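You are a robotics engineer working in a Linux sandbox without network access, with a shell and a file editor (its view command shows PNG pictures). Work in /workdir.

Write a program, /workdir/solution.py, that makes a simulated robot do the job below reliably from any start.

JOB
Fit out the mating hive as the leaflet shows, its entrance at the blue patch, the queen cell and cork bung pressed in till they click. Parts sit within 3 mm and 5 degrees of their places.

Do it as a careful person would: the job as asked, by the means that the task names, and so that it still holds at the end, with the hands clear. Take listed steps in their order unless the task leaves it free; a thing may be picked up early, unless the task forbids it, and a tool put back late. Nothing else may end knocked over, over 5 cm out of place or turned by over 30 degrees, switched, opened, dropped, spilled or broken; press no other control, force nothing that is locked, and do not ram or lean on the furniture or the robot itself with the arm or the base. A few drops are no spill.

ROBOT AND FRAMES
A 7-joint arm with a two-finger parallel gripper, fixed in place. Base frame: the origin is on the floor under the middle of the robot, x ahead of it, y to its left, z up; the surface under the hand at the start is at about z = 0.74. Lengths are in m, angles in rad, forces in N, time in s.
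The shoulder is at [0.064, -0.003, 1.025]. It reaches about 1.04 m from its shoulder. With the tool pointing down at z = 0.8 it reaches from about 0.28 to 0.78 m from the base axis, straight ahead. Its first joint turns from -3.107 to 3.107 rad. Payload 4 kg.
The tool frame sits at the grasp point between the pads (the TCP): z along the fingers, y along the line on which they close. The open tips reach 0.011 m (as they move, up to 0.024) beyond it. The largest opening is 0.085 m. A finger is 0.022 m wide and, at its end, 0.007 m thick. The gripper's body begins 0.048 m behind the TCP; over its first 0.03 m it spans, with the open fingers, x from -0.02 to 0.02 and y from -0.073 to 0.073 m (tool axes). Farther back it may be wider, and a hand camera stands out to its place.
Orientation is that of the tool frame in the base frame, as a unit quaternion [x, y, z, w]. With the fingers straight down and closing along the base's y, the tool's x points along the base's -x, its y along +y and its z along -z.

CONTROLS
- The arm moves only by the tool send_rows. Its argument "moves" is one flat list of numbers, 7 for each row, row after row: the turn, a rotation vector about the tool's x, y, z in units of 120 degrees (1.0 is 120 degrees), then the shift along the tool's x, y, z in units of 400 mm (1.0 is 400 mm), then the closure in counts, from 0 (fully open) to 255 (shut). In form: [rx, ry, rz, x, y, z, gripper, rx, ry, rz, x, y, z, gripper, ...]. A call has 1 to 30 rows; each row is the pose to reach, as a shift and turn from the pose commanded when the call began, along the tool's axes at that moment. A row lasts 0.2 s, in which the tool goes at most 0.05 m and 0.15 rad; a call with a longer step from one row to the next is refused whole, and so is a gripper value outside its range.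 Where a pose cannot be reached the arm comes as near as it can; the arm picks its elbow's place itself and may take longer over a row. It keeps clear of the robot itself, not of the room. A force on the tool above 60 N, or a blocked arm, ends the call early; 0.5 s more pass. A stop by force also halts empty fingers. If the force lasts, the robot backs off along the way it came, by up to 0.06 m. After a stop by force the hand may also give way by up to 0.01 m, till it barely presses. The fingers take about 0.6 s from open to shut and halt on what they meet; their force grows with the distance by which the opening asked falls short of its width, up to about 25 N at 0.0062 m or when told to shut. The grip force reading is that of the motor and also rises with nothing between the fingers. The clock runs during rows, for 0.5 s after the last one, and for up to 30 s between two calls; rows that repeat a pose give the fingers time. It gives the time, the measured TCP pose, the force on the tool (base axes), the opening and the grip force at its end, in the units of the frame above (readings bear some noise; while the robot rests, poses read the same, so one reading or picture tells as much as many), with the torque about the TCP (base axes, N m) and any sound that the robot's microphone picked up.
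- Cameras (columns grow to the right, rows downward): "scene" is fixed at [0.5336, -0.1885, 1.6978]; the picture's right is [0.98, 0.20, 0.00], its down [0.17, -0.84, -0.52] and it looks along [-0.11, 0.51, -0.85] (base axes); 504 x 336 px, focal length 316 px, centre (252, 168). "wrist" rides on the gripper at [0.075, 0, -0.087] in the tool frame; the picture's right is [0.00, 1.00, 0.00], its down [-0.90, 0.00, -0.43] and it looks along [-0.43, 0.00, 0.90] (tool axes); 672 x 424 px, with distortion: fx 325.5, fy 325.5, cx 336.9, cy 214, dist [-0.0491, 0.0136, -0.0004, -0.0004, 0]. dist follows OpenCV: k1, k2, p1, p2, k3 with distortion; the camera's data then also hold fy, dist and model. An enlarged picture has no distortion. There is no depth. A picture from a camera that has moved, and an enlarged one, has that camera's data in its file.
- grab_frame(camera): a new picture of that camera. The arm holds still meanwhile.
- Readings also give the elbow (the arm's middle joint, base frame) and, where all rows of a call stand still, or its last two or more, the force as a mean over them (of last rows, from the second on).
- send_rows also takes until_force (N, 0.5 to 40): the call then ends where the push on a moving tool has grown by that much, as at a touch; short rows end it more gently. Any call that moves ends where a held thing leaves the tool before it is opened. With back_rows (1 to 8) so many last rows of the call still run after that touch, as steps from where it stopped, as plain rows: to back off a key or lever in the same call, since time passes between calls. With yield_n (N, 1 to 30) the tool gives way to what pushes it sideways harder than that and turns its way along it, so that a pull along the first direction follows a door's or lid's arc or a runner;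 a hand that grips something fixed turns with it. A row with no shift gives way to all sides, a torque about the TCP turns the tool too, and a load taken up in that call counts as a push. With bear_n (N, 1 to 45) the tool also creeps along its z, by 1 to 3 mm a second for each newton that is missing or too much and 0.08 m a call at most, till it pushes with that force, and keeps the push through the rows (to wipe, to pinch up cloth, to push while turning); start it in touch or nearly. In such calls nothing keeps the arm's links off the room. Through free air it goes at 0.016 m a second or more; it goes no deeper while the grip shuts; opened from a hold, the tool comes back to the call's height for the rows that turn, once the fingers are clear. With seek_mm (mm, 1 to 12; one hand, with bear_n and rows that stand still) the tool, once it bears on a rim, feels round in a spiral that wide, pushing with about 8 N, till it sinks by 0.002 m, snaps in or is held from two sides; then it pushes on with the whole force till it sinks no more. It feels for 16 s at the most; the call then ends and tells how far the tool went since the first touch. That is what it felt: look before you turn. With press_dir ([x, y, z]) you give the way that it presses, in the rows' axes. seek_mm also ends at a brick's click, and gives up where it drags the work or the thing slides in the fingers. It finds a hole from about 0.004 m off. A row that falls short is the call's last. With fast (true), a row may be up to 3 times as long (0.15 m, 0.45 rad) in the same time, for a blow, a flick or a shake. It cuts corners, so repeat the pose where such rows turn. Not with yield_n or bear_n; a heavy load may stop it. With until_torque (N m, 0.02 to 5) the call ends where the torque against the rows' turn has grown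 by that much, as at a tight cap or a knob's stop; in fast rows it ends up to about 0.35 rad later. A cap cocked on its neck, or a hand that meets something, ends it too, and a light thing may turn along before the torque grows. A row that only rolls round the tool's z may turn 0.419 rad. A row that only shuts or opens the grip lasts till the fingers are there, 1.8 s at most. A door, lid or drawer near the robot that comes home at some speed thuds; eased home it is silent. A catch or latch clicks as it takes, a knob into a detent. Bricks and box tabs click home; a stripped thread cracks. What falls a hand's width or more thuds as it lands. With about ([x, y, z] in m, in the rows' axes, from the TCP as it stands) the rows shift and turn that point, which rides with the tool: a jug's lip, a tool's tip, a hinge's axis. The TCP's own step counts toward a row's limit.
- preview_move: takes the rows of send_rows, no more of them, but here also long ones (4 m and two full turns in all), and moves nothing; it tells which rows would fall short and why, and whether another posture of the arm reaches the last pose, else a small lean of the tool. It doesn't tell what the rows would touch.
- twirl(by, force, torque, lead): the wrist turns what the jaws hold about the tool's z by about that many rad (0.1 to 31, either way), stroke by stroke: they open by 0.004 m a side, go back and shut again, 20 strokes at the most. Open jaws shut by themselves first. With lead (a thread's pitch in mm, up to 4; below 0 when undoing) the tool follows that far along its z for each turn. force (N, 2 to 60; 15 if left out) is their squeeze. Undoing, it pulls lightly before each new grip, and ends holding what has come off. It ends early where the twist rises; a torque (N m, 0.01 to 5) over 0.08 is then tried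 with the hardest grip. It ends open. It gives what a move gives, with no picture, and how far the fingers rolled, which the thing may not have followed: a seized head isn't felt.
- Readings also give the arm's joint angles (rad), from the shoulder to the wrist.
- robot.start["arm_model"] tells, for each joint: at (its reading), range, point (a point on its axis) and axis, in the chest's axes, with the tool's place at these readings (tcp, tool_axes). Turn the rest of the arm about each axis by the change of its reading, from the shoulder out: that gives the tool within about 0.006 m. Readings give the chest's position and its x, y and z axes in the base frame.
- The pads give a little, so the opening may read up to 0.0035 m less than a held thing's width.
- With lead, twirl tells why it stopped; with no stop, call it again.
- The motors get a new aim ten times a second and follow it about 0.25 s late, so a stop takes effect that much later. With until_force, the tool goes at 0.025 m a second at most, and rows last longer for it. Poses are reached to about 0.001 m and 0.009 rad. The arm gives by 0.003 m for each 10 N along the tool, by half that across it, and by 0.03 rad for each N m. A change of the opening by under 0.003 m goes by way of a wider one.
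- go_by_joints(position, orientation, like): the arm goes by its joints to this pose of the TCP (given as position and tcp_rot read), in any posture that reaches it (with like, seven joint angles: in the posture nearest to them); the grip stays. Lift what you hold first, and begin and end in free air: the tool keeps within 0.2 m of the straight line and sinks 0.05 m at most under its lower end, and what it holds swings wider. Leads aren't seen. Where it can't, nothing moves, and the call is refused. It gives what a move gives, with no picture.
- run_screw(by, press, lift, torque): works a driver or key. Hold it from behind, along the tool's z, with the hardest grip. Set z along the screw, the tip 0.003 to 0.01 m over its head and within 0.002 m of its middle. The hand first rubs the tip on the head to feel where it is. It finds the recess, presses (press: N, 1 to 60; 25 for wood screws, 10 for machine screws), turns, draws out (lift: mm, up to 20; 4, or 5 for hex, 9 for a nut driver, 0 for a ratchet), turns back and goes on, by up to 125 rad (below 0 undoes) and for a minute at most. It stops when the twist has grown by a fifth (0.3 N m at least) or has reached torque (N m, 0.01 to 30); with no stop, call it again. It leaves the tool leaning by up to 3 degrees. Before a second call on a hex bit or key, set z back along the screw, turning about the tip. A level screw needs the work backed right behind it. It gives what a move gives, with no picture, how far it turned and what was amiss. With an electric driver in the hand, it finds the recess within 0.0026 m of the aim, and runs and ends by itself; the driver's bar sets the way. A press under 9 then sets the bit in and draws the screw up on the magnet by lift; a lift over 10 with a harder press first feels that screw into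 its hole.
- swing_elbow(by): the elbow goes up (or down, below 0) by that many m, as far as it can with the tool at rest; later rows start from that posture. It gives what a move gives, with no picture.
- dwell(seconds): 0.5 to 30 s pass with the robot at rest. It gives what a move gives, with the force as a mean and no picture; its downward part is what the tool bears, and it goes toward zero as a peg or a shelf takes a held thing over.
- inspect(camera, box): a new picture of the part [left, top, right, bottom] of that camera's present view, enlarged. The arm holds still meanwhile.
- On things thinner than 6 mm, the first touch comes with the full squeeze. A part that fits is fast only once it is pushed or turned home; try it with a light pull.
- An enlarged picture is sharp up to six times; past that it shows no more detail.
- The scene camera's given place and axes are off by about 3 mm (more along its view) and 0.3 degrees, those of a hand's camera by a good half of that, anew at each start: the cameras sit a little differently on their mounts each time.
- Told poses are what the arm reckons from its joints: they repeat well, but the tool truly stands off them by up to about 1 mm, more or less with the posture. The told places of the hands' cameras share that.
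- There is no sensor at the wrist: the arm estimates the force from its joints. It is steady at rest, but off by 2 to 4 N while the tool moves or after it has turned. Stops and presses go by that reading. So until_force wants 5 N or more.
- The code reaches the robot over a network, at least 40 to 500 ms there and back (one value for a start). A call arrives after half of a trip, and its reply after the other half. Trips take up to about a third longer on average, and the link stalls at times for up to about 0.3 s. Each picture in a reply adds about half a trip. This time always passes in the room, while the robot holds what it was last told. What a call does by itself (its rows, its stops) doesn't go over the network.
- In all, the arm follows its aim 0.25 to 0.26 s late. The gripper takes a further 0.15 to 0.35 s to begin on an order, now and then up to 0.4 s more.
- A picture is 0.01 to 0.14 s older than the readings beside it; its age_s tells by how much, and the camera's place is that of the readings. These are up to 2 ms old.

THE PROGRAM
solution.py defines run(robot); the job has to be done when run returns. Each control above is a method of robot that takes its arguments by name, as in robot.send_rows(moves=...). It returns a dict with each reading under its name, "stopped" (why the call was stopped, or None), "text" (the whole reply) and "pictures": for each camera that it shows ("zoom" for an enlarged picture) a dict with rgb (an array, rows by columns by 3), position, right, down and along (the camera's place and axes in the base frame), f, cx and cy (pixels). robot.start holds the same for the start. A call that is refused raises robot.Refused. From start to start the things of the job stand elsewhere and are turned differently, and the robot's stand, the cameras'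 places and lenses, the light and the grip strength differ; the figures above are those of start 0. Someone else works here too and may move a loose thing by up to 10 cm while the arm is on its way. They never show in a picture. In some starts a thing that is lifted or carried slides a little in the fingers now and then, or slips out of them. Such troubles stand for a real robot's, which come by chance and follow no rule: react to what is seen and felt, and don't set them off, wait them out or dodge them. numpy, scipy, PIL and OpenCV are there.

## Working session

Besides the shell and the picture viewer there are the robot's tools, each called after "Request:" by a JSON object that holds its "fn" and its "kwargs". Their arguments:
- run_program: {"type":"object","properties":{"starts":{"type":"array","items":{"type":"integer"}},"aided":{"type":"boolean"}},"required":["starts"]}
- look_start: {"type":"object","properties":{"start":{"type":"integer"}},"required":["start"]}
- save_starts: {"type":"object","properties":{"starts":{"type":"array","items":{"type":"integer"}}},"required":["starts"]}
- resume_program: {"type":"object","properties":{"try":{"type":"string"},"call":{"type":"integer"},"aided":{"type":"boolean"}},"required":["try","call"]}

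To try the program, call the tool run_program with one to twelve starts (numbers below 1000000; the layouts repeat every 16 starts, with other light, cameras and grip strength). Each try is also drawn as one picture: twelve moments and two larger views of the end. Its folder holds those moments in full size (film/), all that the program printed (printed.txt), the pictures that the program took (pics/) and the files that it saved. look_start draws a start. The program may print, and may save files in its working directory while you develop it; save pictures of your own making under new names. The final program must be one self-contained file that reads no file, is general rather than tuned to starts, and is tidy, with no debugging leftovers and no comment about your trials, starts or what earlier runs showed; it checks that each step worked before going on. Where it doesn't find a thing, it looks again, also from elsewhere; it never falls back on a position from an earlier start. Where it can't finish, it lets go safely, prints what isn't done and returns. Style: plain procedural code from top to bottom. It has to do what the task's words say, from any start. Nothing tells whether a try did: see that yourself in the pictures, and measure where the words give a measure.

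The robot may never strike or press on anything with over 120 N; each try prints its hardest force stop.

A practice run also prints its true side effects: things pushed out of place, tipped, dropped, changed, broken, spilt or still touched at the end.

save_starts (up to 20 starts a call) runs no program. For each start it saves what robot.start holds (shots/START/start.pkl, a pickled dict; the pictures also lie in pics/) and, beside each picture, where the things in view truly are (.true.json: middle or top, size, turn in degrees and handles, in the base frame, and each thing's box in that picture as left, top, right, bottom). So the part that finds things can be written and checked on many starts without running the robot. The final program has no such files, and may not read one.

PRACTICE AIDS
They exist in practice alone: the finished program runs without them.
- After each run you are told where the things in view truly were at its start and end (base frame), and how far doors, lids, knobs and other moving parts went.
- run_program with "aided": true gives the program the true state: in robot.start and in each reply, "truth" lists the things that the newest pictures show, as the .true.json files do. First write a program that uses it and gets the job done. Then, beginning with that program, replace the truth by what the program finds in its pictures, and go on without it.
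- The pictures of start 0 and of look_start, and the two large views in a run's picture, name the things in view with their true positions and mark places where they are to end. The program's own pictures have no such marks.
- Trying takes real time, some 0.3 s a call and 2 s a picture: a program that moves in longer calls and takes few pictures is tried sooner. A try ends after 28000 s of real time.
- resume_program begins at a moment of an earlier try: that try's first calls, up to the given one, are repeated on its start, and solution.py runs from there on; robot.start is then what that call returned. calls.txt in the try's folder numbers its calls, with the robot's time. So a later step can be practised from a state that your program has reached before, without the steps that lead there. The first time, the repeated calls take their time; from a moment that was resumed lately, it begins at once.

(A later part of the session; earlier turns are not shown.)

Request:
{"fn": "run_program", "kwargs": {"starts": [176,177,178,179,180,181,182,183,184,185,186,187], "aided": true}}

```text
start 176: the program ran to its end; ended at 1076 s after 709 calls; force stops 0; side effects: none; picture: runs/041_start176/film.png
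truly, at the start (base frame, m): hive body middle [0.164, 0.793, 0.79], turned 131.0 degrees; floor grille middle [0.201, 0.41, 0.748], turned -50.0 degrees; feeder tub middle [0.41, 0.248, 0.786], turned -43.0 degrees; comb frame middle [0.58, 0.346, 0.788], turned -45.0 degrees; fondant block middle [0.341, 0.273, 0.78], turned -47.0 degrees; comb frame middle [0.608, 0.318, 0.788], turned -45.0 degrees; comb frame middle [0.636, 0.29, 0.788], turned -45.0 degrees; comb frame middle [0.665, 0.262, 0.788], turned -45.0 degrees; entrance gate middle [0.269, 0.332, 0.771], turned -45.0 degrees; comb frame middle [0.693, 0.233, 0.788], turned -45.0 degrees; crown board middle [0.551, 0.117, 0.753], turned -43.0 degrees; hive roof middle [0.051, 0.634, 0.769], turned -45.0 degrees; queen excluder middle [0.726, 0.2, 0.796], turned -45.0 degrees; queen cell middle [0.258, 0.463, 0.762], turned 45.0 degrees; cork bung middle [0.334, 0.386, 0.75], turned 36.0 degrees
truly, at the end (base frame, m): hive body middle [0.438, 0.482, 0.82], turned -45.0 degrees; entrance gate middle [0.366, 0.459, 0.796], turned -45.0 degrees; hive roof middle [0.442, 0.485, 0.891], turned -45.0 degrees; leaflet middle [0.604, 0.614, 0.873], turned -38.0 degrees
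The hive is fitted out.

start 177: the program ran to its end; ended at 1782 s after 1097 calls; force stops 0; side effects: none; picture: runs/041_start177/film.png
truly, at the start (base frame, m): hive body middle [0.271, 0.647, 0.79], turned -44.0 degrees; floor grille middle [0.238, 0.383, 0.748], turned -49.0 degrees; feeder tub middle [0.47, 0.197, 0.786], turned -53.0 degrees; comb frame middle [0.615, 0.311, 0.788], turned -45.0 degrees; fondant block middle [0.395, 0.269, 0.78], turned -50.0 degrees; comb frame middle [0.643, 0.283, 0.788], turned -45.0 degrees; comb frame middle [0.672, 0.255, 0.788], turned -45.0 degrees; comb frame middle [0.7, 0.226, 0.788], turned -45.0 degrees; entrance gate middle [0.304, 0.297, 0.771], turned -45.0 degrees; comb frame middle [0.728, 0.198, 0.788], turned -45.0 degrees; crown board middle [0.632, 0.07, 0.753], turned -46.0 degrees; hive roof middle [0.113, 0.562, 0.769], turned -44.0 degrees; queen excluder middle [0.762, 0.165, 0.796], turned -45.0 degrees; queen cell middle [0.307, 0.355, 0.759], turned 67.0 degrees; cork bung middle [0.39, 0.349, 0.75], turned 159.0 degrees
truly, at the end (base frame, m): hive body middle [0.474, 0.447, 0.82], turned -45.0 degrees; entrance gate middle [0.402, 0.425, 0.796], turned -45.0 degrees; hive roof middle [0.477, 0.451, 0.891], turned -45.0 degrees; leaflet middle [0.688, 0.563, 0.873], turned -52.0 degrees
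The hive is fitted out.

start 178: the program ran to its end; ended at 1314 s after 731 calls; force stops 0; side effects: none; picture: runs/041_start178/film.png
truly, at the start (base frame, m): hive body middle [0.532, 0.32, 0.79], turned -87.0 degrees; floor grille middle [0.285, 0.168, 0.748], turned -100.0 degrees; feeder tub middle [0.303, -0.105, 0.786], turned 91.0 degrees; comb frame middle [0.505, -0.165, 0.788], turned -90.0 degrees; fondant block middle [0.333, -0.034, 0.78], turned -84.0 degrees; comb frame middle [0.505, -0.205, 0.788], turned -90.0 degrees; comb frame middle [0.505, -0.245, 0.788], turned -90.0 degrees; comb frame middle [0.505, -0.285, 0.788], turned -90.0 degrees; entrance gate middle [0.275, 0.045, 0.771], turned -90.0 degrees; comb frame middle [0.505, -0.325, 0.788], turned -90.0 degrees; crown board middle [0.346, -0.312, 0.753], turned -88.0 degrees; hive roof middle [0.338, 0.399, 0.769], turned -89.0 degrees; queen excluder middle [0.505, -0.372, 0.796], turned -90.0 degrees; queen cell middle [0.363, 0.07, 0.759], turned -57.0 degrees; cork bung middle [0.366, 0.039, 0.75], turned -8.0 degrees
truly, at the end (base frame, m): hive body middle [0.499, 0.031, 0.82], turned -90.0 degrees; entrance gate middle [0.433, 0.065, 0.796], turned 90.0 degrees; hive roof middle [0.505, 0.029, 0.891], turned -90.0 degrees; leaflet middle [0.78, 0.011, 0.873], turned -106.0 degrees
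The hive is fitted out.

start 179: the program ran to its end; ended at 798 s after 476 calls; force stops 0; side effects: none; picture: runs/041_start179/film.png
truly, at the start (base frame, m): hive body middle [0.241, 0.764, 0.79], turned -46.0 degrees; floor grille middle [0.226, 0.416, 0.748], turned -49.0 degrees; feeder tub middle [0.446, 0.209, 0.786], turned -48.0 degrees; comb frame middle [0.58, 0.346, 0.788], turned -45.0 degrees; fondant block middle [0.369, 0.329, 0.78], turned -62.0 degrees; comb frame middle [0.608, 0.318, 0.788], turned -45.0 degrees; comb frame middle [0.636, 0.29, 0.788], turned -45.0 degrees; comb frame middle [0.665, 0.261, 0.788], turned -45.0 degrees; entrance gate middle [0.269, 0.332, 0.771], turned -45.0 degrees; comb frame middle [0.693, 0.233, 0.788], turned -45.0 degrees; crown board middle [0.615, 0.072, 0.753], turned -38.0 degrees; hive roof middle [0.07, 0.641, 0.769], turned -41.0 degrees; queen excluder middle [0.726, 0.2, 0.796], turned -45.0 degrees; queen cell middle [0.235, 0.579, 0.759], turned -128.0 degrees; cork bung middle [0.453, 0.65, 0.75], turned 95.0 degrees
truly, at the end (base frame, m): hive body middle [0.439, 0.481, 0.82], turned -45.0 degrees; floor grille middle [0.417, 0.509, 0.772], turned -45.0 degrees; feeder tub middle [0.506, 0.42, 0.816], turned -45.0 degrees; comb frame middle [0.372, 0.553, 0.828], turned -45.0 degrees; fondant block middle [0.507, 0.42, 0.814], turned -46.0 degrees; comb frame middle [0.427, 0.493, 0.788], turned 45.0 degrees; comb frame middle [0.636, 0.29, 0.788], turned -45.0 degrees; comb frame middle [0.665, 0.261, 0.788], turned -45.0 degrees; entrance gate middle [0.367, 0.458, 0.796], turned -45.0 degrees; comb frame middle [0.693, 0.233, 0.788], turned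 -45.0 degrees; crown board middle [0.615, 0.072, 0.753], turned -38.0 degrees; hive roof middle [0.07, 0.641, 0.769], turned -41.0 degrees; queen excluder middle [0.482, 0.442, 0.818], turned -45.0 degrees; queen cell middle [0.235, 0.579, 0.759], turned -128.0 degrees; cork bung middle [0.29, 0.399, 0.75], turned 97.0 degrees
Not fitted: frame 2, frame 3, frame 4, frame 5, crown, cell, bung, roof

start 180: the program ran to its end; ended at 1022 s after 643 calls; force stops 0; side effects: none; picture: runs/041_start180/film.png
truly, at the start (base frame, m): hive body middle [0.332, 0.832, 0.79], turned -27.0 degrees; floor grille middle [0.232, 0.414, 0.748], turned -55.0 degrees; feeder tub middle [0.435, 0.191, 0.786], turned -49.0 degrees; comb frame middle [0.615, 0.311, 0.788], turned -45.0 degrees; fondant block middle [0.381, 0.243, 0.78], turned -47.0 degrees; comb frame middle [0.644, 0.283, 0.788], turned -45.0 degrees; comb frame middle [0.672, 0.254, 0.788], turned -45.0 degrees; comb frame middle [0.7, 0.226, 0.788], turned -45.0 degrees; entrance gate middle [0.304, 0.297, 0.771], turned -45.0 degrees; comb frame middle [0.728, 0.198, 0.788], turned -45.0 degrees; crown board middle [0.593, 0.066, 0.753], turned -45.0 degrees; hive roof middle [0.111, 0.606, 0.769], turned -48.0 degrees; queen excluder middle [0.762, 0.164, 0.796], turned -45.0 degrees; queen cell middle [0.33, 0.416, 0.759], turned -45.0 degrees; cork bung middle [0.374, 0.338, 0.75], turned -4.0 degrees
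truly, at the end (base frame, m): hive body middle [0.473, 0.446, 0.82], turned -45.0 degrees; entrance gate middle [0.402, 0.423, 0.796], turned -45.0 degrees; hive roof middle [0.476, 0.45, 0.891], turned -45.0 degrees; leaflet middle [0.669, 0.565, 0.873], turned -51.0 degrees
The hive is fitted out.

start 181: the program ran to its end; ended at 1053 s after 669 calls; force stops 0; side effects: none; picture: runs/041_start181/film.png
truly, at the start (base frame, m): hive body middle [0.604, 0.423, 0.79], turned 9.0 degrees; floor grille middle [0.282, 0.144, 0.748], turned -95.0 degrees; feeder tub middle [0.335, -0.135, 0.786], turned -99.0 degrees; comb frame middle [0.505, -0.165, 0.788], turned -90.0 degrees; fondant block middle [0.339, -0.032, 0.78], turned -76.0 degrees; comb frame middle [0.505, -0.205, 0.788], turned -90.0 degrees; comb frame middle [0.505, -0.245, 0.788], turned -90.0 degrees; comb frame middle [0.505, -0.285, 0.788], turned -90.0 degrees; entrance gate middle [0.275, 0.045, 0.771], turned -90.0 degrees; comb frame middle [0.505, -0.325, 0.788], turned -90.0 degrees; crown board middle [0.332, -0.335, 0.753], turned -81.0 degrees; hive roof middle [0.321, 0.369, 0.769], turned 83.0 degrees; queen excluder middle [0.505, -0.372, 0.796], turned -90.0 degrees; queen cell middle [0.36, 0.145, 0.762], turned 0.0 degrees; cork bung middle [0.358, 0.047, 0.75], turned -69.0 degrees; leaflet middle [0.759, 0.052, 0.873], turned -98.0 degrees
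truly, at the end (base frame, m): hive body middle [0.501, 0.031, 0.82], turned -90.0 degrees; entrance gate middle [0.434, 0.065, 0.796], turned 90.0 degrees; hive roof middle [0.507, 0.031, 0.891], turned 90.0 degrees; leaflet middle [0.759, 0.052, 0.873], turned -98.0 degrees
The hive is fitted out.

start 182: the program ran to its end; ended at 2449 s after 1235 calls; force stops 0; side effects: none; picture: runs/041_start182/film.png
truly, at the start (base frame, m): hive body middle [0.218, 0.747, 0.79], turned -42.0 degrees; floor grille middle [0.156, 0.445, 0.748], turned 49.0 degrees; feeder tub middle [0.368, 0.283, 0.786], turned -45.0 degrees; comb frame middle [0.545, 0.382, 0.788], turned -45.0 degrees; fondant block middle [0.334, 0.345, 0.78], turned -53.0 degrees; comb frame middle [0.573, 0.353, 0.788], turned -45.0 degrees; comb frame middle [0.601, 0.325, 0.788], turned -45.0 degrees; comb frame middle [0.629, 0.297, 0.788], turned -45.0 degrees; entrance gate middle [0.233, 0.368, 0.771], turned -45.0 degrees; comb frame middle [0.658, 0.269, 0.788], turned -45.0 degrees; crown board middle [0.52, 0.165, 0.753], turned -51.0 degrees; hive roof middle [0.044, 0.652, 0.769], turned -47.0 degrees; queen excluder middle [0.691, 0.235, 0.796], turned -45.0 degrees; queen cell middle [0.223, 0.498, 0.762], turned 45.0 degrees; cork bung middle [0.317, 0.425, 0.75], turned -33.0 degrees
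truly, at the end (base frame, m): hive body middle [0.403, 0.516, 0.82], turned -45.0 degrees; floor grille middle [0.381, 0.545, 0.772], turned 135.0 degrees; feeder tub middle [0.471, 0.456, 0.816], turned -45.0 degrees; comb frame middle [0.545, 0.382, 0.788], turned -45.0 degrees; fondant block middle [0.141, 0.455, 0.758], turned 164.0 degrees; comb frame middle [0.573, 0.353, 0.788], turned -45.0 degrees; comb frame middle [0.601, 0.325, 0.788], turned -45.0 degrees; comb frame middle [0.629, 0.297, 0.788], turned -45.0 degrees; entrance gate middle [0.331, 0.494, 0.796], turned -45.0 degrees; comb frame middle [0.658, 0.269, 0.788], turned -45.0 degrees; crown board middle [0.52, 0.165, 0.753], turned -51.0 degrees; hive roof middle [0.044, 0.652, 0.769], turned -47.0 degrees; queen excluder middle [0.447, 0.48, 0.818], turned -45.0 degrees; queen cell middle [0.223, 0.498, 0.762], turned 45.0 degrees; cork bung middle [0.258, 0.443, 0.75], turned -114.0 degrees
Not fitted: fondant, frame 1, frame 2, frame 3, frame 4, frame 5, crown, cell, bung, roof

start 183: the program ran to its end; ended at 1083 s after 728 calls; force stops 0; side effects: none; picture: runs/041_start183/film.png
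truly, at the start (base frame, m): hive body middle [0.24, 0.836, 0.79], turned -116.0 degrees; floor grille middle [0.169, 0.387, 0.748], turned -29.0 degrees; feeder tub middle [0.359, 0.21, 0.786], turned -54.0 degrees; comb frame middle [0.545, 0.311, 0.788], turned -45.0 degrees; fondant block middle [0.309, 0.269, 0.78], turned -46.0 degrees; comb frame middle [0.573, 0.283, 0.788], turned -45.0 degrees; comb frame middle [0.601, 0.254, 0.788], turned -45.0 degrees; comb frame middle [0.629, 0.226, 0.788], turned -45.0 degrees; entrance gate middle [0.233, 0.297, 0.771], turned -45.0 degrees; comb frame middle [0.658, 0.198, 0.788], turned -45.0 degrees; crown board middle [0.527, 0.091, 0.753], turned -44.0 degrees; hive roof middle [0.046, 0.62, 0.769], turned -49.0 degrees; queen excluder middle [0.691, 0.164, 0.796], turned -45.0 degrees; queen cell middle [0.209, 0.462, 0.759], turned -158.0 degrees; cork bung middle [0.304, 0.34, 0.75], turned 46.0 degrees
truly, at the end (base frame, m): hive body middle [0.403, 0.446, 0.82], turned -45.0 degrees; entrance gate middle [0.331, 0.424, 0.796], turned -45.0 degrees; hive roof middle [0.406, 0.449, 0.891], turned -45.0 degrees; leaflet middle [0.62, 0.643, 0.873], turned -33.0 degrees
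The hive is fitted out.

start 184: the program ran to its end; ended at 1383 s after 793 calls; force stops 0; side effects: none; picture: runs/041_start184/film.png
truly, at the start (base frame, m): hive body middle [0.594, 0.338, 0.79], turned 87.0 degrees; floor grille middle [0.332, 0.094, 0.748], turned -88.0 degrees; feeder tub middle [0.379, -0.195, 0.786], turned -101.0 degrees; comb frame middle [0.555, -0.215, 0.788], turned -90.0 degrees; fondant block middle [0.393, -0.089, 0.78], turned -91.0 degrees; comb frame middle [0.555, -0.255, 0.788], turned -90.0 degrees; comb frame middle [0.555, -0.295, 0.788], turned -90.0 degrees; comb frame middle [0.555, -0.335, 0.788], turned -90.0 degrees; entrance gate middle [0.325, -0.005, 0.771], turned -90.0 degrees; comb frame middle [0.555, -0.375, 0.788], turned -90.0 degrees; crown board middle [0.382, -0.388, 0.753], turned -93.0 degrees; hive roof middle [0.376, 0.313, 0.769], turned -92.0 degrees; queen excluder middle [0.555, -0.422, 0.796], turned -90.0 degrees; queen cell middle [0.481, 0.191, 0.759], turned -173.0 degrees; cork bung middle [0.421, -0.015, 0.75], turned 41.0 degrees
truly, at the end (base frame, m): hive body middle [0.55, -0.019, 0.82], turned -90.0 degrees; hive roof middle [0.555, -0.018, 0.891], turned 90.0 degrees; leaflet middle [0.836, -0.021, 0.873], turned -85.0 degrees
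The hive is fitted out.

start 185: the program ran to its end; ended at 1204 s after 683 calls; force stops 0; side effects: none; picture: runs/041_start185/film.png
truly, at the start (base frame, m): hive body middle [0.299, 0.761, 0.79], turned -60.0 degrees; floor grille middle [0.28, 0.339, 0.748], turned -45.0 degrees; feeder tub middle [0.482, 0.188, 0.786], turned -51.0 degrees; comb frame middle [0.651, 0.276, 0.788], turned -45.0 degrees; fondant block middle [0.419, 0.229, 0.78], turned -37.0 degrees; comb frame middle [0.679, 0.247, 0.788], turned -45.0 degrees; comb frame middle [0.707, 0.219, 0.788], turned -45.0 degrees; comb frame middle [0.735, 0.191, 0.788], turned -45.0 degrees; entrance gate middle [0.339, 0.262, 0.771], turned -45.0 degrees; comb frame middle [0.764, 0.162, 0.788], turned -45.0 degrees; crown board middle [0.616, 0.055, 0.753], turned -50.0 degrees; hive roof middle [0.096, 0.665, 0.769], turned -44.0 degrees; queen excluder middle [0.797, 0.129, 0.796], turned -45.0 degrees; queen cell middle [0.267, 0.534, 0.759], turned -103.0 degrees; cork bung middle [0.346, 0.518, 0.75], turned -115.0 degrees
truly, at the end (base frame, m): hive body middle [0.509, 0.41, 0.82], turned -45.0 degrees; entrance gate middle [0.437, 0.388, 0.796], turned -45.0 degrees; hive roof middle [0.512, 0.415, 0.891], turned 135.0 degrees; leaflet middle [0.722, 0.491, 0.873], turned -49.0 degrees
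The hive is fitted out.

start 186: the program ran to its end; ended at 1231 s after 696 calls; force stops 0; side effects: none; picture: runs/041_start186/film.png
truly, at the start (base frame, m): hive body middle [0.596, 0.391, 0.79], turned 86.0 degrees; floor grille middle [0.343, 0.141, 0.748], turned -101.0 degrees; feeder tub middle [0.354, -0.195, 0.786], turned -117.0 degrees; comb frame middle [0.555, -0.215, 0.788], turned -90.0 degrees; fondant block middle [0.387, -0.072, 0.78], turned -136.0 degrees; comb frame middle [0.555, -0.255, 0.788], turned -90.0 degrees; comb frame middle [0.555, -0.295, 0.788], turned -90.0 degrees; comb frame middle [0.555, -0.335, 0.788], turned -90.0 degrees; entrance gate middle [0.325, -0.005, 0.771], turned -90.0 degrees; comb frame middle [0.555, -0.375, 0.788], turned -90.0 degrees; crown board middle [0.374, -0.446, 0.753], turned -97.0 degrees; hive roof middle [0.379, 0.372, 0.769], turned 89.0 degrees; queen excluder middle [0.555, -0.422, 0.796], turned -90.0 degrees; queen cell middle [0.45, 0.133, 0.759], turned -10.0 degrees; cork bung middle [0.405, 0.023, 0.75], turned 4.0 degrees
truly, at the end (base frame, m): hive body middle [0.55, -0.019, 0.82], turned -90.0 degrees; entrance gate middle [0.484, 0.016, 0.796], turned -90.0 degrees; hive roof middle [0.555, -0.018, 0.891], turned -90.0 degrees; leaflet middle [0.843, 0.029, 0.873], turned -81.0 degrees
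The hive is fitted out.

start 187: the program ran to its end; ended at 1103 s after 638 calls; force stops 0; side effects: none; picture: runs/041_start187/film.png
truly, at the start (base frame, m): hive body middle [0.193, 0.729, 0.79], turned -49.0 degrees; floor grille middle [0.15, 0.386, 0.748], turned -41.0 degrees; feeder tub middle [0.638, 0.379, 0.786], turned -137.0 degrees; comb frame middle [0.545, 0.311, 0.788], turned -45.0 degrees; fondant block middle [0.346, 0.224, 0.78], turned -46.0 degrees; comb frame middle [0.573, 0.283, 0.788], turned -45.0 degrees; comb frame middle [0.601, 0.254, 0.788], turned -45.0 degrees; comb frame middle [0.629, 0.226, 0.788], turned -45.0 degrees; entrance gate middle [0.233, 0.297, 0.771], turned -45.0 degrees; comb frame middle [0.658, 0.198, 0.788], turned -45.0 degrees; crown board middle [0.523, 0.083, 0.753], turned -41.0 degrees; hive roof middle [0.039, 0.602, 0.769], turned -53.0 degrees; queen excluder middle [0.691, 0.164, 0.796], turned -45.0 degrees; queen cell middle [0.223, 0.428, 0.762], turned 45.0 degrees; cork bung middle [0.316, 0.313, 0.75], turned 133.0 degrees
truly, at the end (base frame, m): hive body middle [0.402, 0.445, 0.82], turned -45.0 degrees; entrance gate middle [0.331, 0.423, 0.796], turned -45.0 degrees; hive roof middle [0.405, 0.45, 0.891], turned -45.0 degrees; leaflet middle [0.615, 0.641, 0.873], turned -53.0 degrees
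The hive is fitted out.
```

```bash
cd /workdir; export OMP_NUM_THREADS=1 OPENBLAS_NUM_THREADS=1; cat tmp/part.sh; cat tmp/show.py; grep -n 'PLAN frame 2' runs/041_start179/dev.txt | head -1 | cut -d: -f1 | xargs -I{} tail -n +{} runs/041_start179/dev.txt | cut -c1-420
```

```text
#!/bin/bash
# part.sh RUN name : log of that part's install
python3 - "$1" "$2" <<'PY' | sed 's/np.float64//g; s/stopped in row .*changed by/touch/; s/  */ /g; s/\[ /[/g; s/ \]/]/g' | grep -v -e " down None" -e "lifted None" -e ' wide ' -e ' leaflet ' -e ' base ' -e ' steady ' -e elbow | cut -c1-${W:-200}
import sys,re
L=open('/workdir/runs/%s/dev.txt'%sys.argv[1]).read().split('\n');n=sys.argv[2]
I=[i for i,l in enumerate(L) if 'PLAN '+n+' ' in l]
b=next((i for i,l in enumerate(L) if i>I[-1] and ('PLAN ' in l or 'RESULT' in l)),len(L)-1)
for l in L[I[0]:b+1]:
    if 'PLAN' in l: l=re.sub(r"'(source|target)': '[^']*', ",'',l).replace("'",'');l=re.sub(r'(\d\.\d)\d+',r'\1',l)
    if 'sighted' in l or 'closely' in l or 'LOST' in l or 'FIND' in l: l=re.sub(r"'[^']*'|\[[-\d. ]+\]",lambda m:re.sub(r'\.\d*','',m.group(0)),l).replace("'",'')
    print(l)
PY
"""show.py RUN idx,idx,... [cols] [scale]: logged pictures with their fits"""
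exec(open('/workdir/dev/off.py').read())
run=sys.argv[1];run=int(run) if run.isdigit() else run
D=load(run);L=D['log'];ims=[]
k=float(sys.argv[4]) if len(sys.argv)>4 else 1
for i in sys.argv[2].split(','):
    e=L[int(i.rstrip('r'))];v=V(e);state['places']=e['places']
    items=[] if i.endswith('r') else list({f['name']:f['pose'] for f in e['fits']}.items())
    ims.append(label(draw(v,items,k=k),'%s %s '%(i,e['by'])+' '.join('%s %.2f'%(f['name'],f['support']) for f in e['fits'][-3:])))
save(mont(ims,int(sys.argv[3]) if len(sys.argv)>3 else 3))
[414 669s p74] PLAN frame 2 {'pose': '[-0.   0.  97.4] [127.28 127.28   0.  ]', 'width': 18, 'cost': np.float64(14.224743943825773), 'name': 'frame 2', 'source': '[608.  317.9 748.4] [  0.05   0.06 -45.04]', 'target': '[396.2 530.2 788.5] [ -0.08  -0.04 -44.88]', 'opening': 27, 'room': 4.5, 'height': 0, 'seated': True}
[418 677s p75]   wide crown 0.97 0.7
[422 681s p76]  seen frame 2 [ 0.5 -0.1  0.4] [-0.07  0.09 -0.06] 0.8 joints [27. 54. -6. 55.  6. 72. 12.]
[425 685s p76]  down None [ 0.1 -0.1  0.2] [-0.12 -0.06 -0.28] [-0.4  0.   0.4]
[426 687s p76]  shut 17.9 26.1 [ 0.2 -0.3 -0.1] [-0.12 -0.06 -0.28] [-0.5 -0.2  0.2]
[427 689s p76]  lifted None 17.9 [ 1.3  1.3 -1.2]
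[428 692s p76]    >> send_rows ['stopped in row 12: the held thing left the tool; the commanded pose is now the measured one']
[428 692s p76] LOST frame 2 [496.2 455.4 888.7] [  0.     0.33 -44.46] hive [ 57.7  17.7 118.1] [-0.12  0.29  0.51] from [-176.5   18.1  140.1] [-0.14  0.23  0.58]
[429 694s p76] FIND AGAIN frame 2 [496.2 455.4 888.7] [  0.     0.33 -44.46]
[446 710s p81]   sighted frame 2 [496. 455. 770.] [(np.float64(0.51), '[459.9 514.4 796.3] [119.08  38.93 -99.84]'), (np.float64(0.43), '[394.1 470.3 782. ] [ -96.67  -27.34 -114.68]'), (np.float64(0.31), '[380.8 458.3 787.3] [-106.69  -32.52 -103.47]')]
[475 766s p90]   closely frame 2 9 [(np.float64(0.45), '[460.  514.7 796.4] [118.78  38.49 -99.7 ]'), (np.float64(0.3), '[393.5 470.  781.9] [ -97.38  -27.87 -114.34]'), (np.float64(0.21), '[449.3 518.2 798.1] [118.46  38.98 -99.78]')]
[475 766s p90] PLAN frame 2 None
[476 798s p90] PRINT Not fitted: frame 2, frame 3, frame 4, frame 5, crown, cell, bung, roof
[476 798s p90] USAGE 280 MB 187 s cpu
```

```bash
cd /workdir && grep -n 'PLAN fondant' runs/041_start182/dev.txt | head -1 | cut -d: -f1 | xargs -I{} tail -n +{} runs/041_start182/dev.txt | grep -v ' wide \|elbow' | cut -c1-330 | head -70
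```

```text
[327 631s p65] PLAN fondant {'pose': '[-0.  0. 89.] [127.28 127.28   0.  ]', 'width': 36, 'cost': np.float64(90.4106387104227), 'name': 'fondant', 'source': '[333.7 344.7 740. ] [ -0.02   0.01 -52.89]', 'target': '[470.5 454.9 773.3] [ -0.07  -0.04 -44.86]', 'opening': 50, 'room': 6.0, 'height': 30, 'seated': True}
[335 647s p67]  seen fondant [ 0.1  0.3 -0.2] [ 0.11 -0.09  0.57] 0.66 joints [ 61.  31.  15. 104. -10.  46.  -5.]
[338 652s p67]  down None [0.4 0.2 0.1] [0.16 0.06 0.12] [-0.2  3.1  0.9]
[339 655s p67]  shut 35.9 37.6 [ 0.5  0.  -0.3] [0.16 0.06 0.12] [0.3 3.3 0.2]
[340 657s p67]  lifted None 35.9 [-0.9 -1.5 -3.7]
[341 660s p67]    >> send_rows ['stopped in row 7: the held thing left the tool; the commanded pose is now the measured one']
[341 660s p67] LOST fondant [347.5 357.3 890.3] [  0.42  -0.42 -51.72] hive [  72.8 -155.8  121. ] [ 0.5  -0.2  -6.72] from [ -1.7  18.6 150.3] [ 0.57 -0.19  1.17]
[342 662s p67] FIND AGAIN fondant [347.5 357.3 890.3] [  0.42  -0.42 -51.72]
[358 681s p72]   sighted fondant [347. 357. 770.] [(np.float64(0.73), '[316.5 362.  763. ] [-97.06  55.81 102.72]'), (np.float64(0.78), '[265.8 426.4 763.6] [ 41.3   86.29 -38.06]'), (np.float64(0.43), '[265.2 423.9 760. ] [ 99.04 -27.26  84.41]')]
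[387 733s p81]   closely fondant 9 [(np.float64(0.76), '[266.2 425.2 758.4] [ 39.25  83.54 -39.29]'), (np.float64(0.42), '[329.8 374.  758.4] [-97.44  45.65  97.25]'), (np.float64(0.37), '[317.8 363.  766.9] [-42.87 -91.84 -37.29]')]
[387 733s p81] PLAN fondant {'pose': '[ 10.5 -25.   40. ] [-69.28 -69.28  69.28]', 'width': 80, 'cost': np.float64(12.593912546135327), 'name': 'fondant', 'source': '[317.3 363.7 758.5] [-39.31 -83.75 -39.27]', 'target': '[380.6 264.2 758. ] [-31.3  -85.99 -31.3 ]', 'opening': 85, 'room': 6.0, 'height': 0}
[395 774s p83]  seen fondant [-0.5  0.   0.4] [0.04 0.06 0.28] 0.66 joints [ 69.  36.  11. 108. -11.  37. -11.]
[398 780s p83]  down None [-0.3 -0.1  0.5] [0.23 0.08 0.21] [-0.7  0.7  2. ]
[399 782s p83]  shut 80.0 37.6 [-0.  -0.5 -0.1] [0.37 0.01 0.21] [-2.4  1.   7. ]
[400 784s p83]  lifted None 80.0 [ 2.5 -0.7 -3.1]
[404 790s p84]  in hand fondant [-0.3  0.1  0. ] [ 0.03 -0.28 -0.03] 0.78 5
[406 795s p84]  set down [-0.   0.1  0.3] [ 0.02 -0.08  0.06] [ 0.1 -1.6 -2.9]
[410 802s p84] FIND AGAIN fondant [380.6 264.1 757.6] [-31.4  -85.93 -31.29]
[426 822s p89]   sighted fondant [350. 290. 770.] [(np.float64(0.75), '[319.4 313.7 762.5] [ 27.11  89.7  -35.66]'), (np.float64(0.79), '[378.7 265.7 757.9] [-31.45 -86.13 -31.26]'), (np.float64(0.64), '[321.9 313.1 755.9] [ 97.   -34.6  109.16]')]
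[455 874s p98]   closely fondant 9 [(np.float64(0.66), '[380.8 264.3 758.5] [-104.19   37.78  104.  ]'), (np.float64(0.37), '[318.7 314.3 762.2] [ 26.77  89.64 -35.32]'), (np.float64(0.34), '[327.1 249.8 759.1] [-39.06  84.03  39.15]')]
[455 874s p98] PLAN fondant {'pose': '[ 10.5 -25.   40. ] [-69.28 -69.28  69.28]', 'width': 80, 'cost': np.float64(12.388891527237927), 'name': 'fondant', 'source': '[380.8 264.3 758.5] [-31.22 -86.1  -31.33]', 'target': '[177.5 439.3 758. ] [-15.69 -89.   -15.69]', 'opening': 85, 'room': 6.0, 'height': 0}
[459 910s p99] FIND AGAIN bung [317.  424.  740.1] [  0.    -0.   135.24]
[475 930s p104]   sighted bung [317. 424. 770.] [(np.float64(0.75), '[257.6 442.  739.9] [ -0.03   0.05 -98.94]'), (np.float64(0.61), '[258.1 441.6 762.8] [  49.74 -168.31   -7.55]'), (np.float64(0.63), '[253.1 439.2 739.9] [ -23.8   -10.29 -162.59]')]
[504 980s p113]   closely bung 9 [(np.float64(0.71), '[258.1 441.9 740.2] [  0.06   0.03 126.01]'), (np.float64(0.47), '[267.3 456.1 757. ] [ 92.69  50.46 -92.72]'), (np.float64(0.43), '[252.5 432.1 747.5] [-62.64  27.14  -6.67]')]
[504 980s p113] PLAN fondant {'pose': '[ 10.5 -25.   40. ] [-69.28 -69.28  69.28]', 'width': 80, 'cost': np.float64(12.388891527237927), 'name': 'fondant', 'source': '[380.8 264.3 758.5] [-31.22 -86.1  -31.33]', 'target': '[177.5 439.3 758. ] [-15.69 -89.   -15.69]', 'opening': 85, 'room': 6.0, 'height': 0}
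[512 1019s p115]  seen fondant [-0.4  0.1  0.2] [0.02 0.02 0.25] 0.63 joints [ 58.  33.  19. 118. -19.  32.  24.]
[515 1025s p115]  down None [ 0.5  0.6 -0.1] [ 0.2   0.09 -0.1 ] [ 0.4 -0.4  1.2]
[516 1027s p115]  shut 80.0 37.5 [ 0.1  0.4 -0.3] [-0.    0.25  0.26] [ 0.6 -0.2  0.2]
[517 1029s p115]  lifted None 80.0 [ 2.4 -2.  -5.4]
[521 1037s p116]  in hand fondant [-0.9  0.   0.2] [0.29 0.15 0.37] 0.7 5
[523 1042s p116]  set down [0.4 0.3 0.2] [ 0.11 -0.12  0.23] [ 0.7 -1.7 -3.1]
[527 1048s p116] FIND AGAIN fondant [177.9 439.4 757.7] [-15.94 -88.85 -15.79]
[543 1068s p121]   sighted fondant [140. 453. 770.] [(np.float64(0.74), '[106.2 467.5 761. ] [114.26 -27.08 122.44]'), (np.float64(0.78), '[105.1 466.5 760.7] [ 15.95  89.26 -16.16]'), (np.float64(0.49), '[108.  467.9 754.8] [ 90.68 -24.   137.81]')]
[569 1115s p129]   closely fondant 8 [(np.float64(0.79), '[178.7 439.3 758.5] [-116.49   20.84  116.15]'), (np.float64(0.37), '[103.9 467.9 760.9] [115.19 -26.12 122.5 ]'), (np.float64(0.36), '[133.7 407.8 785. ] [ 19.67 116.27 115.42]')]
[569 1115s p129] PLAN fondant {'pose': '[ 10.5 -25.   40. ] [-69.28 -69.28  69.28]', 'width': 80, 'cost': np.float64(12.389819822812001), 'name': 'fondant', 'source': '[178.7 439.3 758.5] [-15.95 -89.15 -15.79]', 'target': '[367.6 276.6 758. ] [-31.3  -85.99 -31.3 ]', 'opening': 85, 'room': 6.0, 'height': 0}
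[577 1155s p131]  seen fondant [-0.4  0.1  0.4] [0.04 0.   0.22] 0.74 joints [ 81.  36.   2. 107.  -1.  36.  -9.]
[580 1161s p131]  down None [ 0.5 -0.2 -0.6] [-0.13 -0.07  0.03] [ 1.  -1.4 -1. ]
[581 1163s p131]  shut 80.0 37.5 [ 0.4 -0.  -0.7] [-0.13 -0.07  0.03] [ 2.1 -1.3 -1.2]
[582 1166s p131]  lifted None 80.0 [-1.5  0.  -4.9]
[586 1172s p132]  in hand fondant [-0.9 -0.7  0. ] [-0.03  0.15 -0.06] 0.81 5
[588 1177s p132]  set down [ 0.8 -0.1 -0.1] [ 0.2  -0.04  0.12] [-1.7  0.2 -1.3]
[592 1183s p132] FIND AGAIN fondant [368.  277.1 757.9] [-31.36 -85.77 -31.4 ]
[608 1203s p137]   sighted fondant [337. 303. 770.] [(np.float64(0.82), '[308.6 328.  759.7] [ 33.65  85.13 -29.02]'), (np.float64(0.55), '[306.3 328.8 776.5] [ 39.86  95.43 -22.79]'), (np.float64(0.55), '[365.3 277.9 781.8] [ -37.35 -108.34  -29.98]')]
[637 1254s p146]   closely fondant 9 [(np.float64(0.62), '[368.2 277.2 758.9] [-104.38   37.97  103.68]'), (np.float64(0.41), '[300.1 317.3 750.6] [ 24.81  81.22 -37.98]'), (np.float64(0.35), '[297.5 317.2 758.5] [ 31.16  85.79 -31.26]')]
[637 1254s p146] PLAN fondant {'pose': '[ 10.5 -25.   40. ] [-69.28 -69.28  69.28]', 'width': 80, 'cost': np.float64(12.474163625182383), 'name': 'fondant', 'source': '[368.2 277.2 758.9] [-31.41 -86.34 -31.4 ]', 'target': '[177.5 439.3 758. ] [-15.69 -89.   -15.69]', 'opening': 85, 'room': 6.0, 'height': 0}
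[645 1295s p148]  seen fondant [-0.8  0.2  0.3] [0.03 0.1  0.24] 0.77 joints [ 62.  33.  20. 118. -20.  32.  22.]
[648 1300s p148]  down None [ 0.  -0.1 -0.3] [0.28 0.02 0.03] [-0.1 -0.2  1.6]
[649 1303s p148]  shut 80.0 37.8 [-0.3 -0.2 -0.5] [0.28 0.02 0.03] [-0.9 -0.6  0.7]
[650 1305s p148]  lifted None 80.0 [ 0.3  0.5 -1.7]
[654 1312s p149]  in hand fondant [-0.6  0.1 -0.1] [-0.11  0.06  0.26] 0.69 5
[656 1318s p149]  set down [ 1.9 -0.2  0.3] [ 0.02 -0.01  0.16] [-0.4 -0.2 -1.5]
[660 1325s p149] FIND AGAIN fondant [178.  441.  757.7] [-15.82 -88.96 -15.81]
[676 1346s p154]   sighted fondant [140. 455. 770.] [(np.float64(0.81), '[105.7 468.4 759.4] [114.06 -23.83 120.37]'), (np.float64(0.48), '[106.  466.5 753.5] [ 10.02  70.92 -20.4 ]'), (np.float64(0.45), '[107.8 468.9 755.2] [ 89.88 -23.37 138.15]')]
[702 1390s p162]   closely fondant 8 [(np.float64(0.72), '[178.4 440.9 758.1] [-116.09   20.55  116.37]'), (np.float64(0.36), '[137.1 415.3 788.4] [ 20.14 117.35 115.38]'), (np.float64(0.31), '[171.4 443.  787.8] [-144.06   25.61   85.83]')]
[702 1390s p162] PLAN fondant {'pose': '[ 10.5 -25.   40. ] [-69.28 -69.28  69.28]', 'width': 80, 'cost': np.float64(12.385421708008664), 'name': 'fondant', 'source': '[178.4 440.9 758.1] [-15.73 -88.85 -15.96]', 'target': '[367.6 276.6 758. ] [-31.3  -85.99 -31.3 ]', 'opening': 85, 'room': 6.0, 'height': 0}
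[710 1424s p164]  seen fondant [-0.4 -0.   0.2] [ 0.03 -0.16  0.34] 0.69 joints [ 80.  36.  -0. 107.  -0.  36. -10.]
[713 1429s p164]  down None [ 0.2  0.1 -0.6] [0.13 0.04 0.19] [ 1.  -1.   0.1]
[714 1432s p164]  shut 80.0 37.8 [ 0.1  0.3 -0. ] [0.13 0.04 0.19] [ 1.4  1.1 -0.5]
[715 1434s p164]  lifted None 80.0 [ 2.  -1.2 -2.7]
[719 1441s p165]  in hand fondant [-0.  -0.   0.1] [ 0.17 -0.18  0.14] 0.75 5
[721 1446s p165]  set down [ 0.6 -0.4  0.2] [0.13 0.   0.19] [-0.2 -0.6 -3.1]
[725 1452s p165] FIND AGAIN fondant [367.6 277.1 757.7] [-31.4  -85.83 -31.48]
[741 1472s p170]   sighted fondant [337. 303. 770.] [(np.float64(0.82), '[308.2 328.3 761. ] [105.28 -41.51 104.73]'), (np.float64(0.65), '[310.2 326.8 756.8] [ 95.86 -37.82 111.52]'), (np.float64(0.52), '[365.  278.2 782.8] [ -37.99 -108.65  -29.32]')]
[770 1523s p179]   closely fondant 9 [(np.float64(0.74), '[368.  277.3 758.6] [-104.03   37.98  103.92]'), (np.float64(0.39), '[366.4 278.5 755.6] [-28.44 -77.25 -33.  ]'), (np.float64(0.37), '[362.4 341.6 757.9] [ 40.32 -82.87  37.47]')]
[770 1523s p179] PLAN fondant {'pose': '[ 10.5 -25.   40. ] [-69.28 -69.28  69.28]', 'width': 80, 'cost': np.float64(12.29859827251564), 'name': 'fondant', 'source': '[368.  277.3 758.6] [-31.41 -86.01 -31.46]', 'target': '[177.5 439.3 758. ] [-15.69 -89.   -15.69]', 'opening': 85, 'room': 6.0, 'height': 0}
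[778 1564s p181]  seen fondant [-0.8  0.1  0.5] [0.03 0.03 0.22] 0.77 joints [ 59.  33.  16. 117. -16.  32.  19.]
[781 1569s p181]  down None [ 0.1 -0.2  0.1] [-0.1   0.12 -0.04] [-0.9 -1.7  0.7]
[782 1571s p181]  shut 80.0 37.8 [-0.1 -0.3 -0.4] [-0.1   0.12 -0.04] [-2.6 -1.5  1.1]
[783 1574s p181]  lifted None 80.0 [ 0.8 -0.3 -5.3]
[787 1581s p182]  in hand fondant [-0.5  0.  -0.1] [-0.08  0.17  0.3 ] 0.71 5
```

```bash
cd /workdir && export OMP_NUM_THREADS=1 OPENBLAS_NUM_THREADS=1; cat tmp/pl.py; cat dev/off.py | head -60; python3 tmp/show.py 041_start179 81r,81,86r,88r 2
```

```text
exec(open('/workdir/dev/off.py').read())
def table_of(D):
    P=[e for e in D['log'] if e['by']=='confirm' and 'grille' in e['places']][0]['places']
    return ConvexHull(np.concatenate([corners_of(t,p)[:,:2] for t,p in P.items() if t!='robot'])).equations
def show(p): return p and {k:(brief(v) if np.ndim(v) else round(float(v),1) if not isinstance(v,str) else v) for k,v in p.items() if k!='source'}
if __name__=='__main__':
  for r,n,P in(('029_start157','frame 2',None),('029_start159','frame 4',None),('029_start156','frame 2',shift(318.,523.6,802.)@turn(94.01,-1.9,86.96))):
    D=load(r);state['places']=dict(D['places']);state['done']=D['log'][-1]['done'];state['table']=table_of(D)
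    if P is not None: state['places'][n]=P
    t=time.time();print(r,show(plan_for(n)),round(time.time()-t))
    for k in list(state['places']):
        if kind_of(k)=='frame' and k!=n and k not in state['done']: del state['places'][k]
    if P is None: print('  empty rack',show(plan_for(n)))
"""offline helpers"""
import sys,pickle,numpy as np,cv2,time,os,glob
os.chdir('/workdir')
np.set_printoptions(suppress=True,precision=2,linewidth=200)
for _f in sorted(glob.glob('dev/p[0-9].py')): exec(compile(open(_f).read(),_f,'exec'))
TN={'hive body':'body','floor grille':'grille','feeder tub':'tub','comb frame':'frame','fondant block':'fondant','entrance gate':'gate','crown board':'crown','hive roof':'roof','queen excluder':'excluder','queen cell':'cell','cork bung':'bung','leaflet':'leaflet'}
def rundir(run):
    if isinstance(run,int): return sorted(glob.glob('runs/%03d_*'%run))[0]
    return run if run.startswith('runs') else 'runs/'+run
def load(run):
    D=pickle.load(open(rundir(run)+'/log.pkl','rb'))
    state.clear();state.update(held=None,places={},table=D.get("table",np.zeros((1,3))),gains=D.get("gains",np.ones(3)),light=D.get("light",1.0),failures=[],done=[]);state["set aside"]=[]
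    take_readings(D['start']);state['lens']=view_of(D['start']['pictures']['wrist'])
    state['mount']=state['told mount']=MOUNT;state['woff']=(state['lens']['camera']@inverse(MOUNT))[:3,3]-state['tool'][:3,3];state['aim']=state['tool']
    return D
def V(e,mount=None):
    if e['picture']['rgb'] is None: e['picture']['rgb']=cv2.imdecode(e['picture']['jpg'],1)
    v=view_of(e['picture']);v['tool']=e['tool'] if 'new' in e else shift(*-state['woff'])@v['camera']@inverse(MOUNT);v['camera']=v['tool']@(e['mount'] if mount is None else mount)
    v['screens']=[(hand_model(e['opening'])['fingers'],v['tool'],1.0)];v['raw']=e['picture']['rgb'];return v
def brief(T): return '%s %s'%(np.round(T[:3,3],2),np.round(rotation_of(T),2))
def bright(im,g=.75): return ((np.clip(im,0,255)/255.)**g*255).astype(np.uint8)
def dots(im,px,col=(0,255,255),r=10,k=1):
    for q in px:
        q=(q+.5)*k-.5
        if abs(q).max()<5000: cv2.circle(im,(int(q[0]*16),int(q[1]*16)),r,col,-1,cv2.LINE_AA,4)
    return im
def draw(v,items,k=1,screens=None):
    im=bright(v.get('raw',v['rgb']))
    if k!=1: im=cv2.resize(im,None,fx=k,fy=k,interpolation=cv2.INTER_CUBIC)
    im=np.ascontiguousarray(im)
    cols=[(0,255,255),(255,0,255),(0,255,0),(255,0,0),(80,80,255)]
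    for i,(n,p) in enumerate(items):
        dots(im,project(v,visible_dots(n,p,v,screens_for(n) if screens is None else screens)[0])[0],cols[i%5],k=k)
    return im
def mont(ims,n):
    w=max(i.shape[1] for i in ims);h=max(i.shape[0] for i in ims)
    W=np.zeros((h*((len(ims)+n-1)//n),w*n,3),np.uint8)
    for k,i in enumerate(ims): W[h*(k//n):h*(k//n)+i.shape[0],w*(k%n):w*(k%n)+i.shape[1]]=i
    return W
def save(im,n='tmp/a.png'): cv2.imwrite(n,np.ascontiguousarray(im[...,::-1]))
def label(im,t,y=14): 
    im=np.ascontiguousarray(im);cv2.putText(im,t,(4,y),0,.5,(0,0,0),3);cv2.putText(im,t,(4,y),0,.5,(255,255,0),1);return im
SURV=sorted(glob.glob('runs/009_*'))+sorted(glob.glob('runs/010_*'))
def rect(v,T,z,xr,yr,s=4,axis=2,step=10,g=.7):
    xs=np.arange(xr[0],xr[1],1/s);ys=np.arange(yr[1],yr[0],-1/s);X,Y=np.meshgrid(xs,ys)
    L=[X,Y];L.insert(axis,X*0+z)
    q=project(v,apply(T,np.stack(L,-1)))[0].astype(np.float32)
    im=bright(cv2.remap(v['raw'],q[...,0],q[...,1],cv2.INTER_CUBIC),g)
    for x in range(int(np.ceil(xr[0]/step))*step,xr[1],step):
        cv2.putText(im,str(x),(int((x-xr[0])*s)-10,10),0,.35,(0,255,255))
        for y in range(int(np.ceil(yr[0]/step))*step,yr[1],step):
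            cv2.circle(im,(int((x-xr[0])*s),int((yr[1]-y)*s)),1,(0,255,255),-1)
            cv2.putText(im,str(y),(0,int((yr[1]-y)*s)+3),0,.35,(0,255,255))
    return im
def true_pose(t):
    k=TN[t['name']];c=np.array(t['centre'])*1000
    if k=='body': return shift(*c)@turn(z=t['yaw'])@shift(0,5,-50)
    return shift(*c)@turn(z=t['yaw'])@turn(y=t.get('tilt',0) if k=='cell' else 0)@shift(0,0,-MODELS[k]['middle'][2])
def true_places(entries):
    T={};fr={}
```

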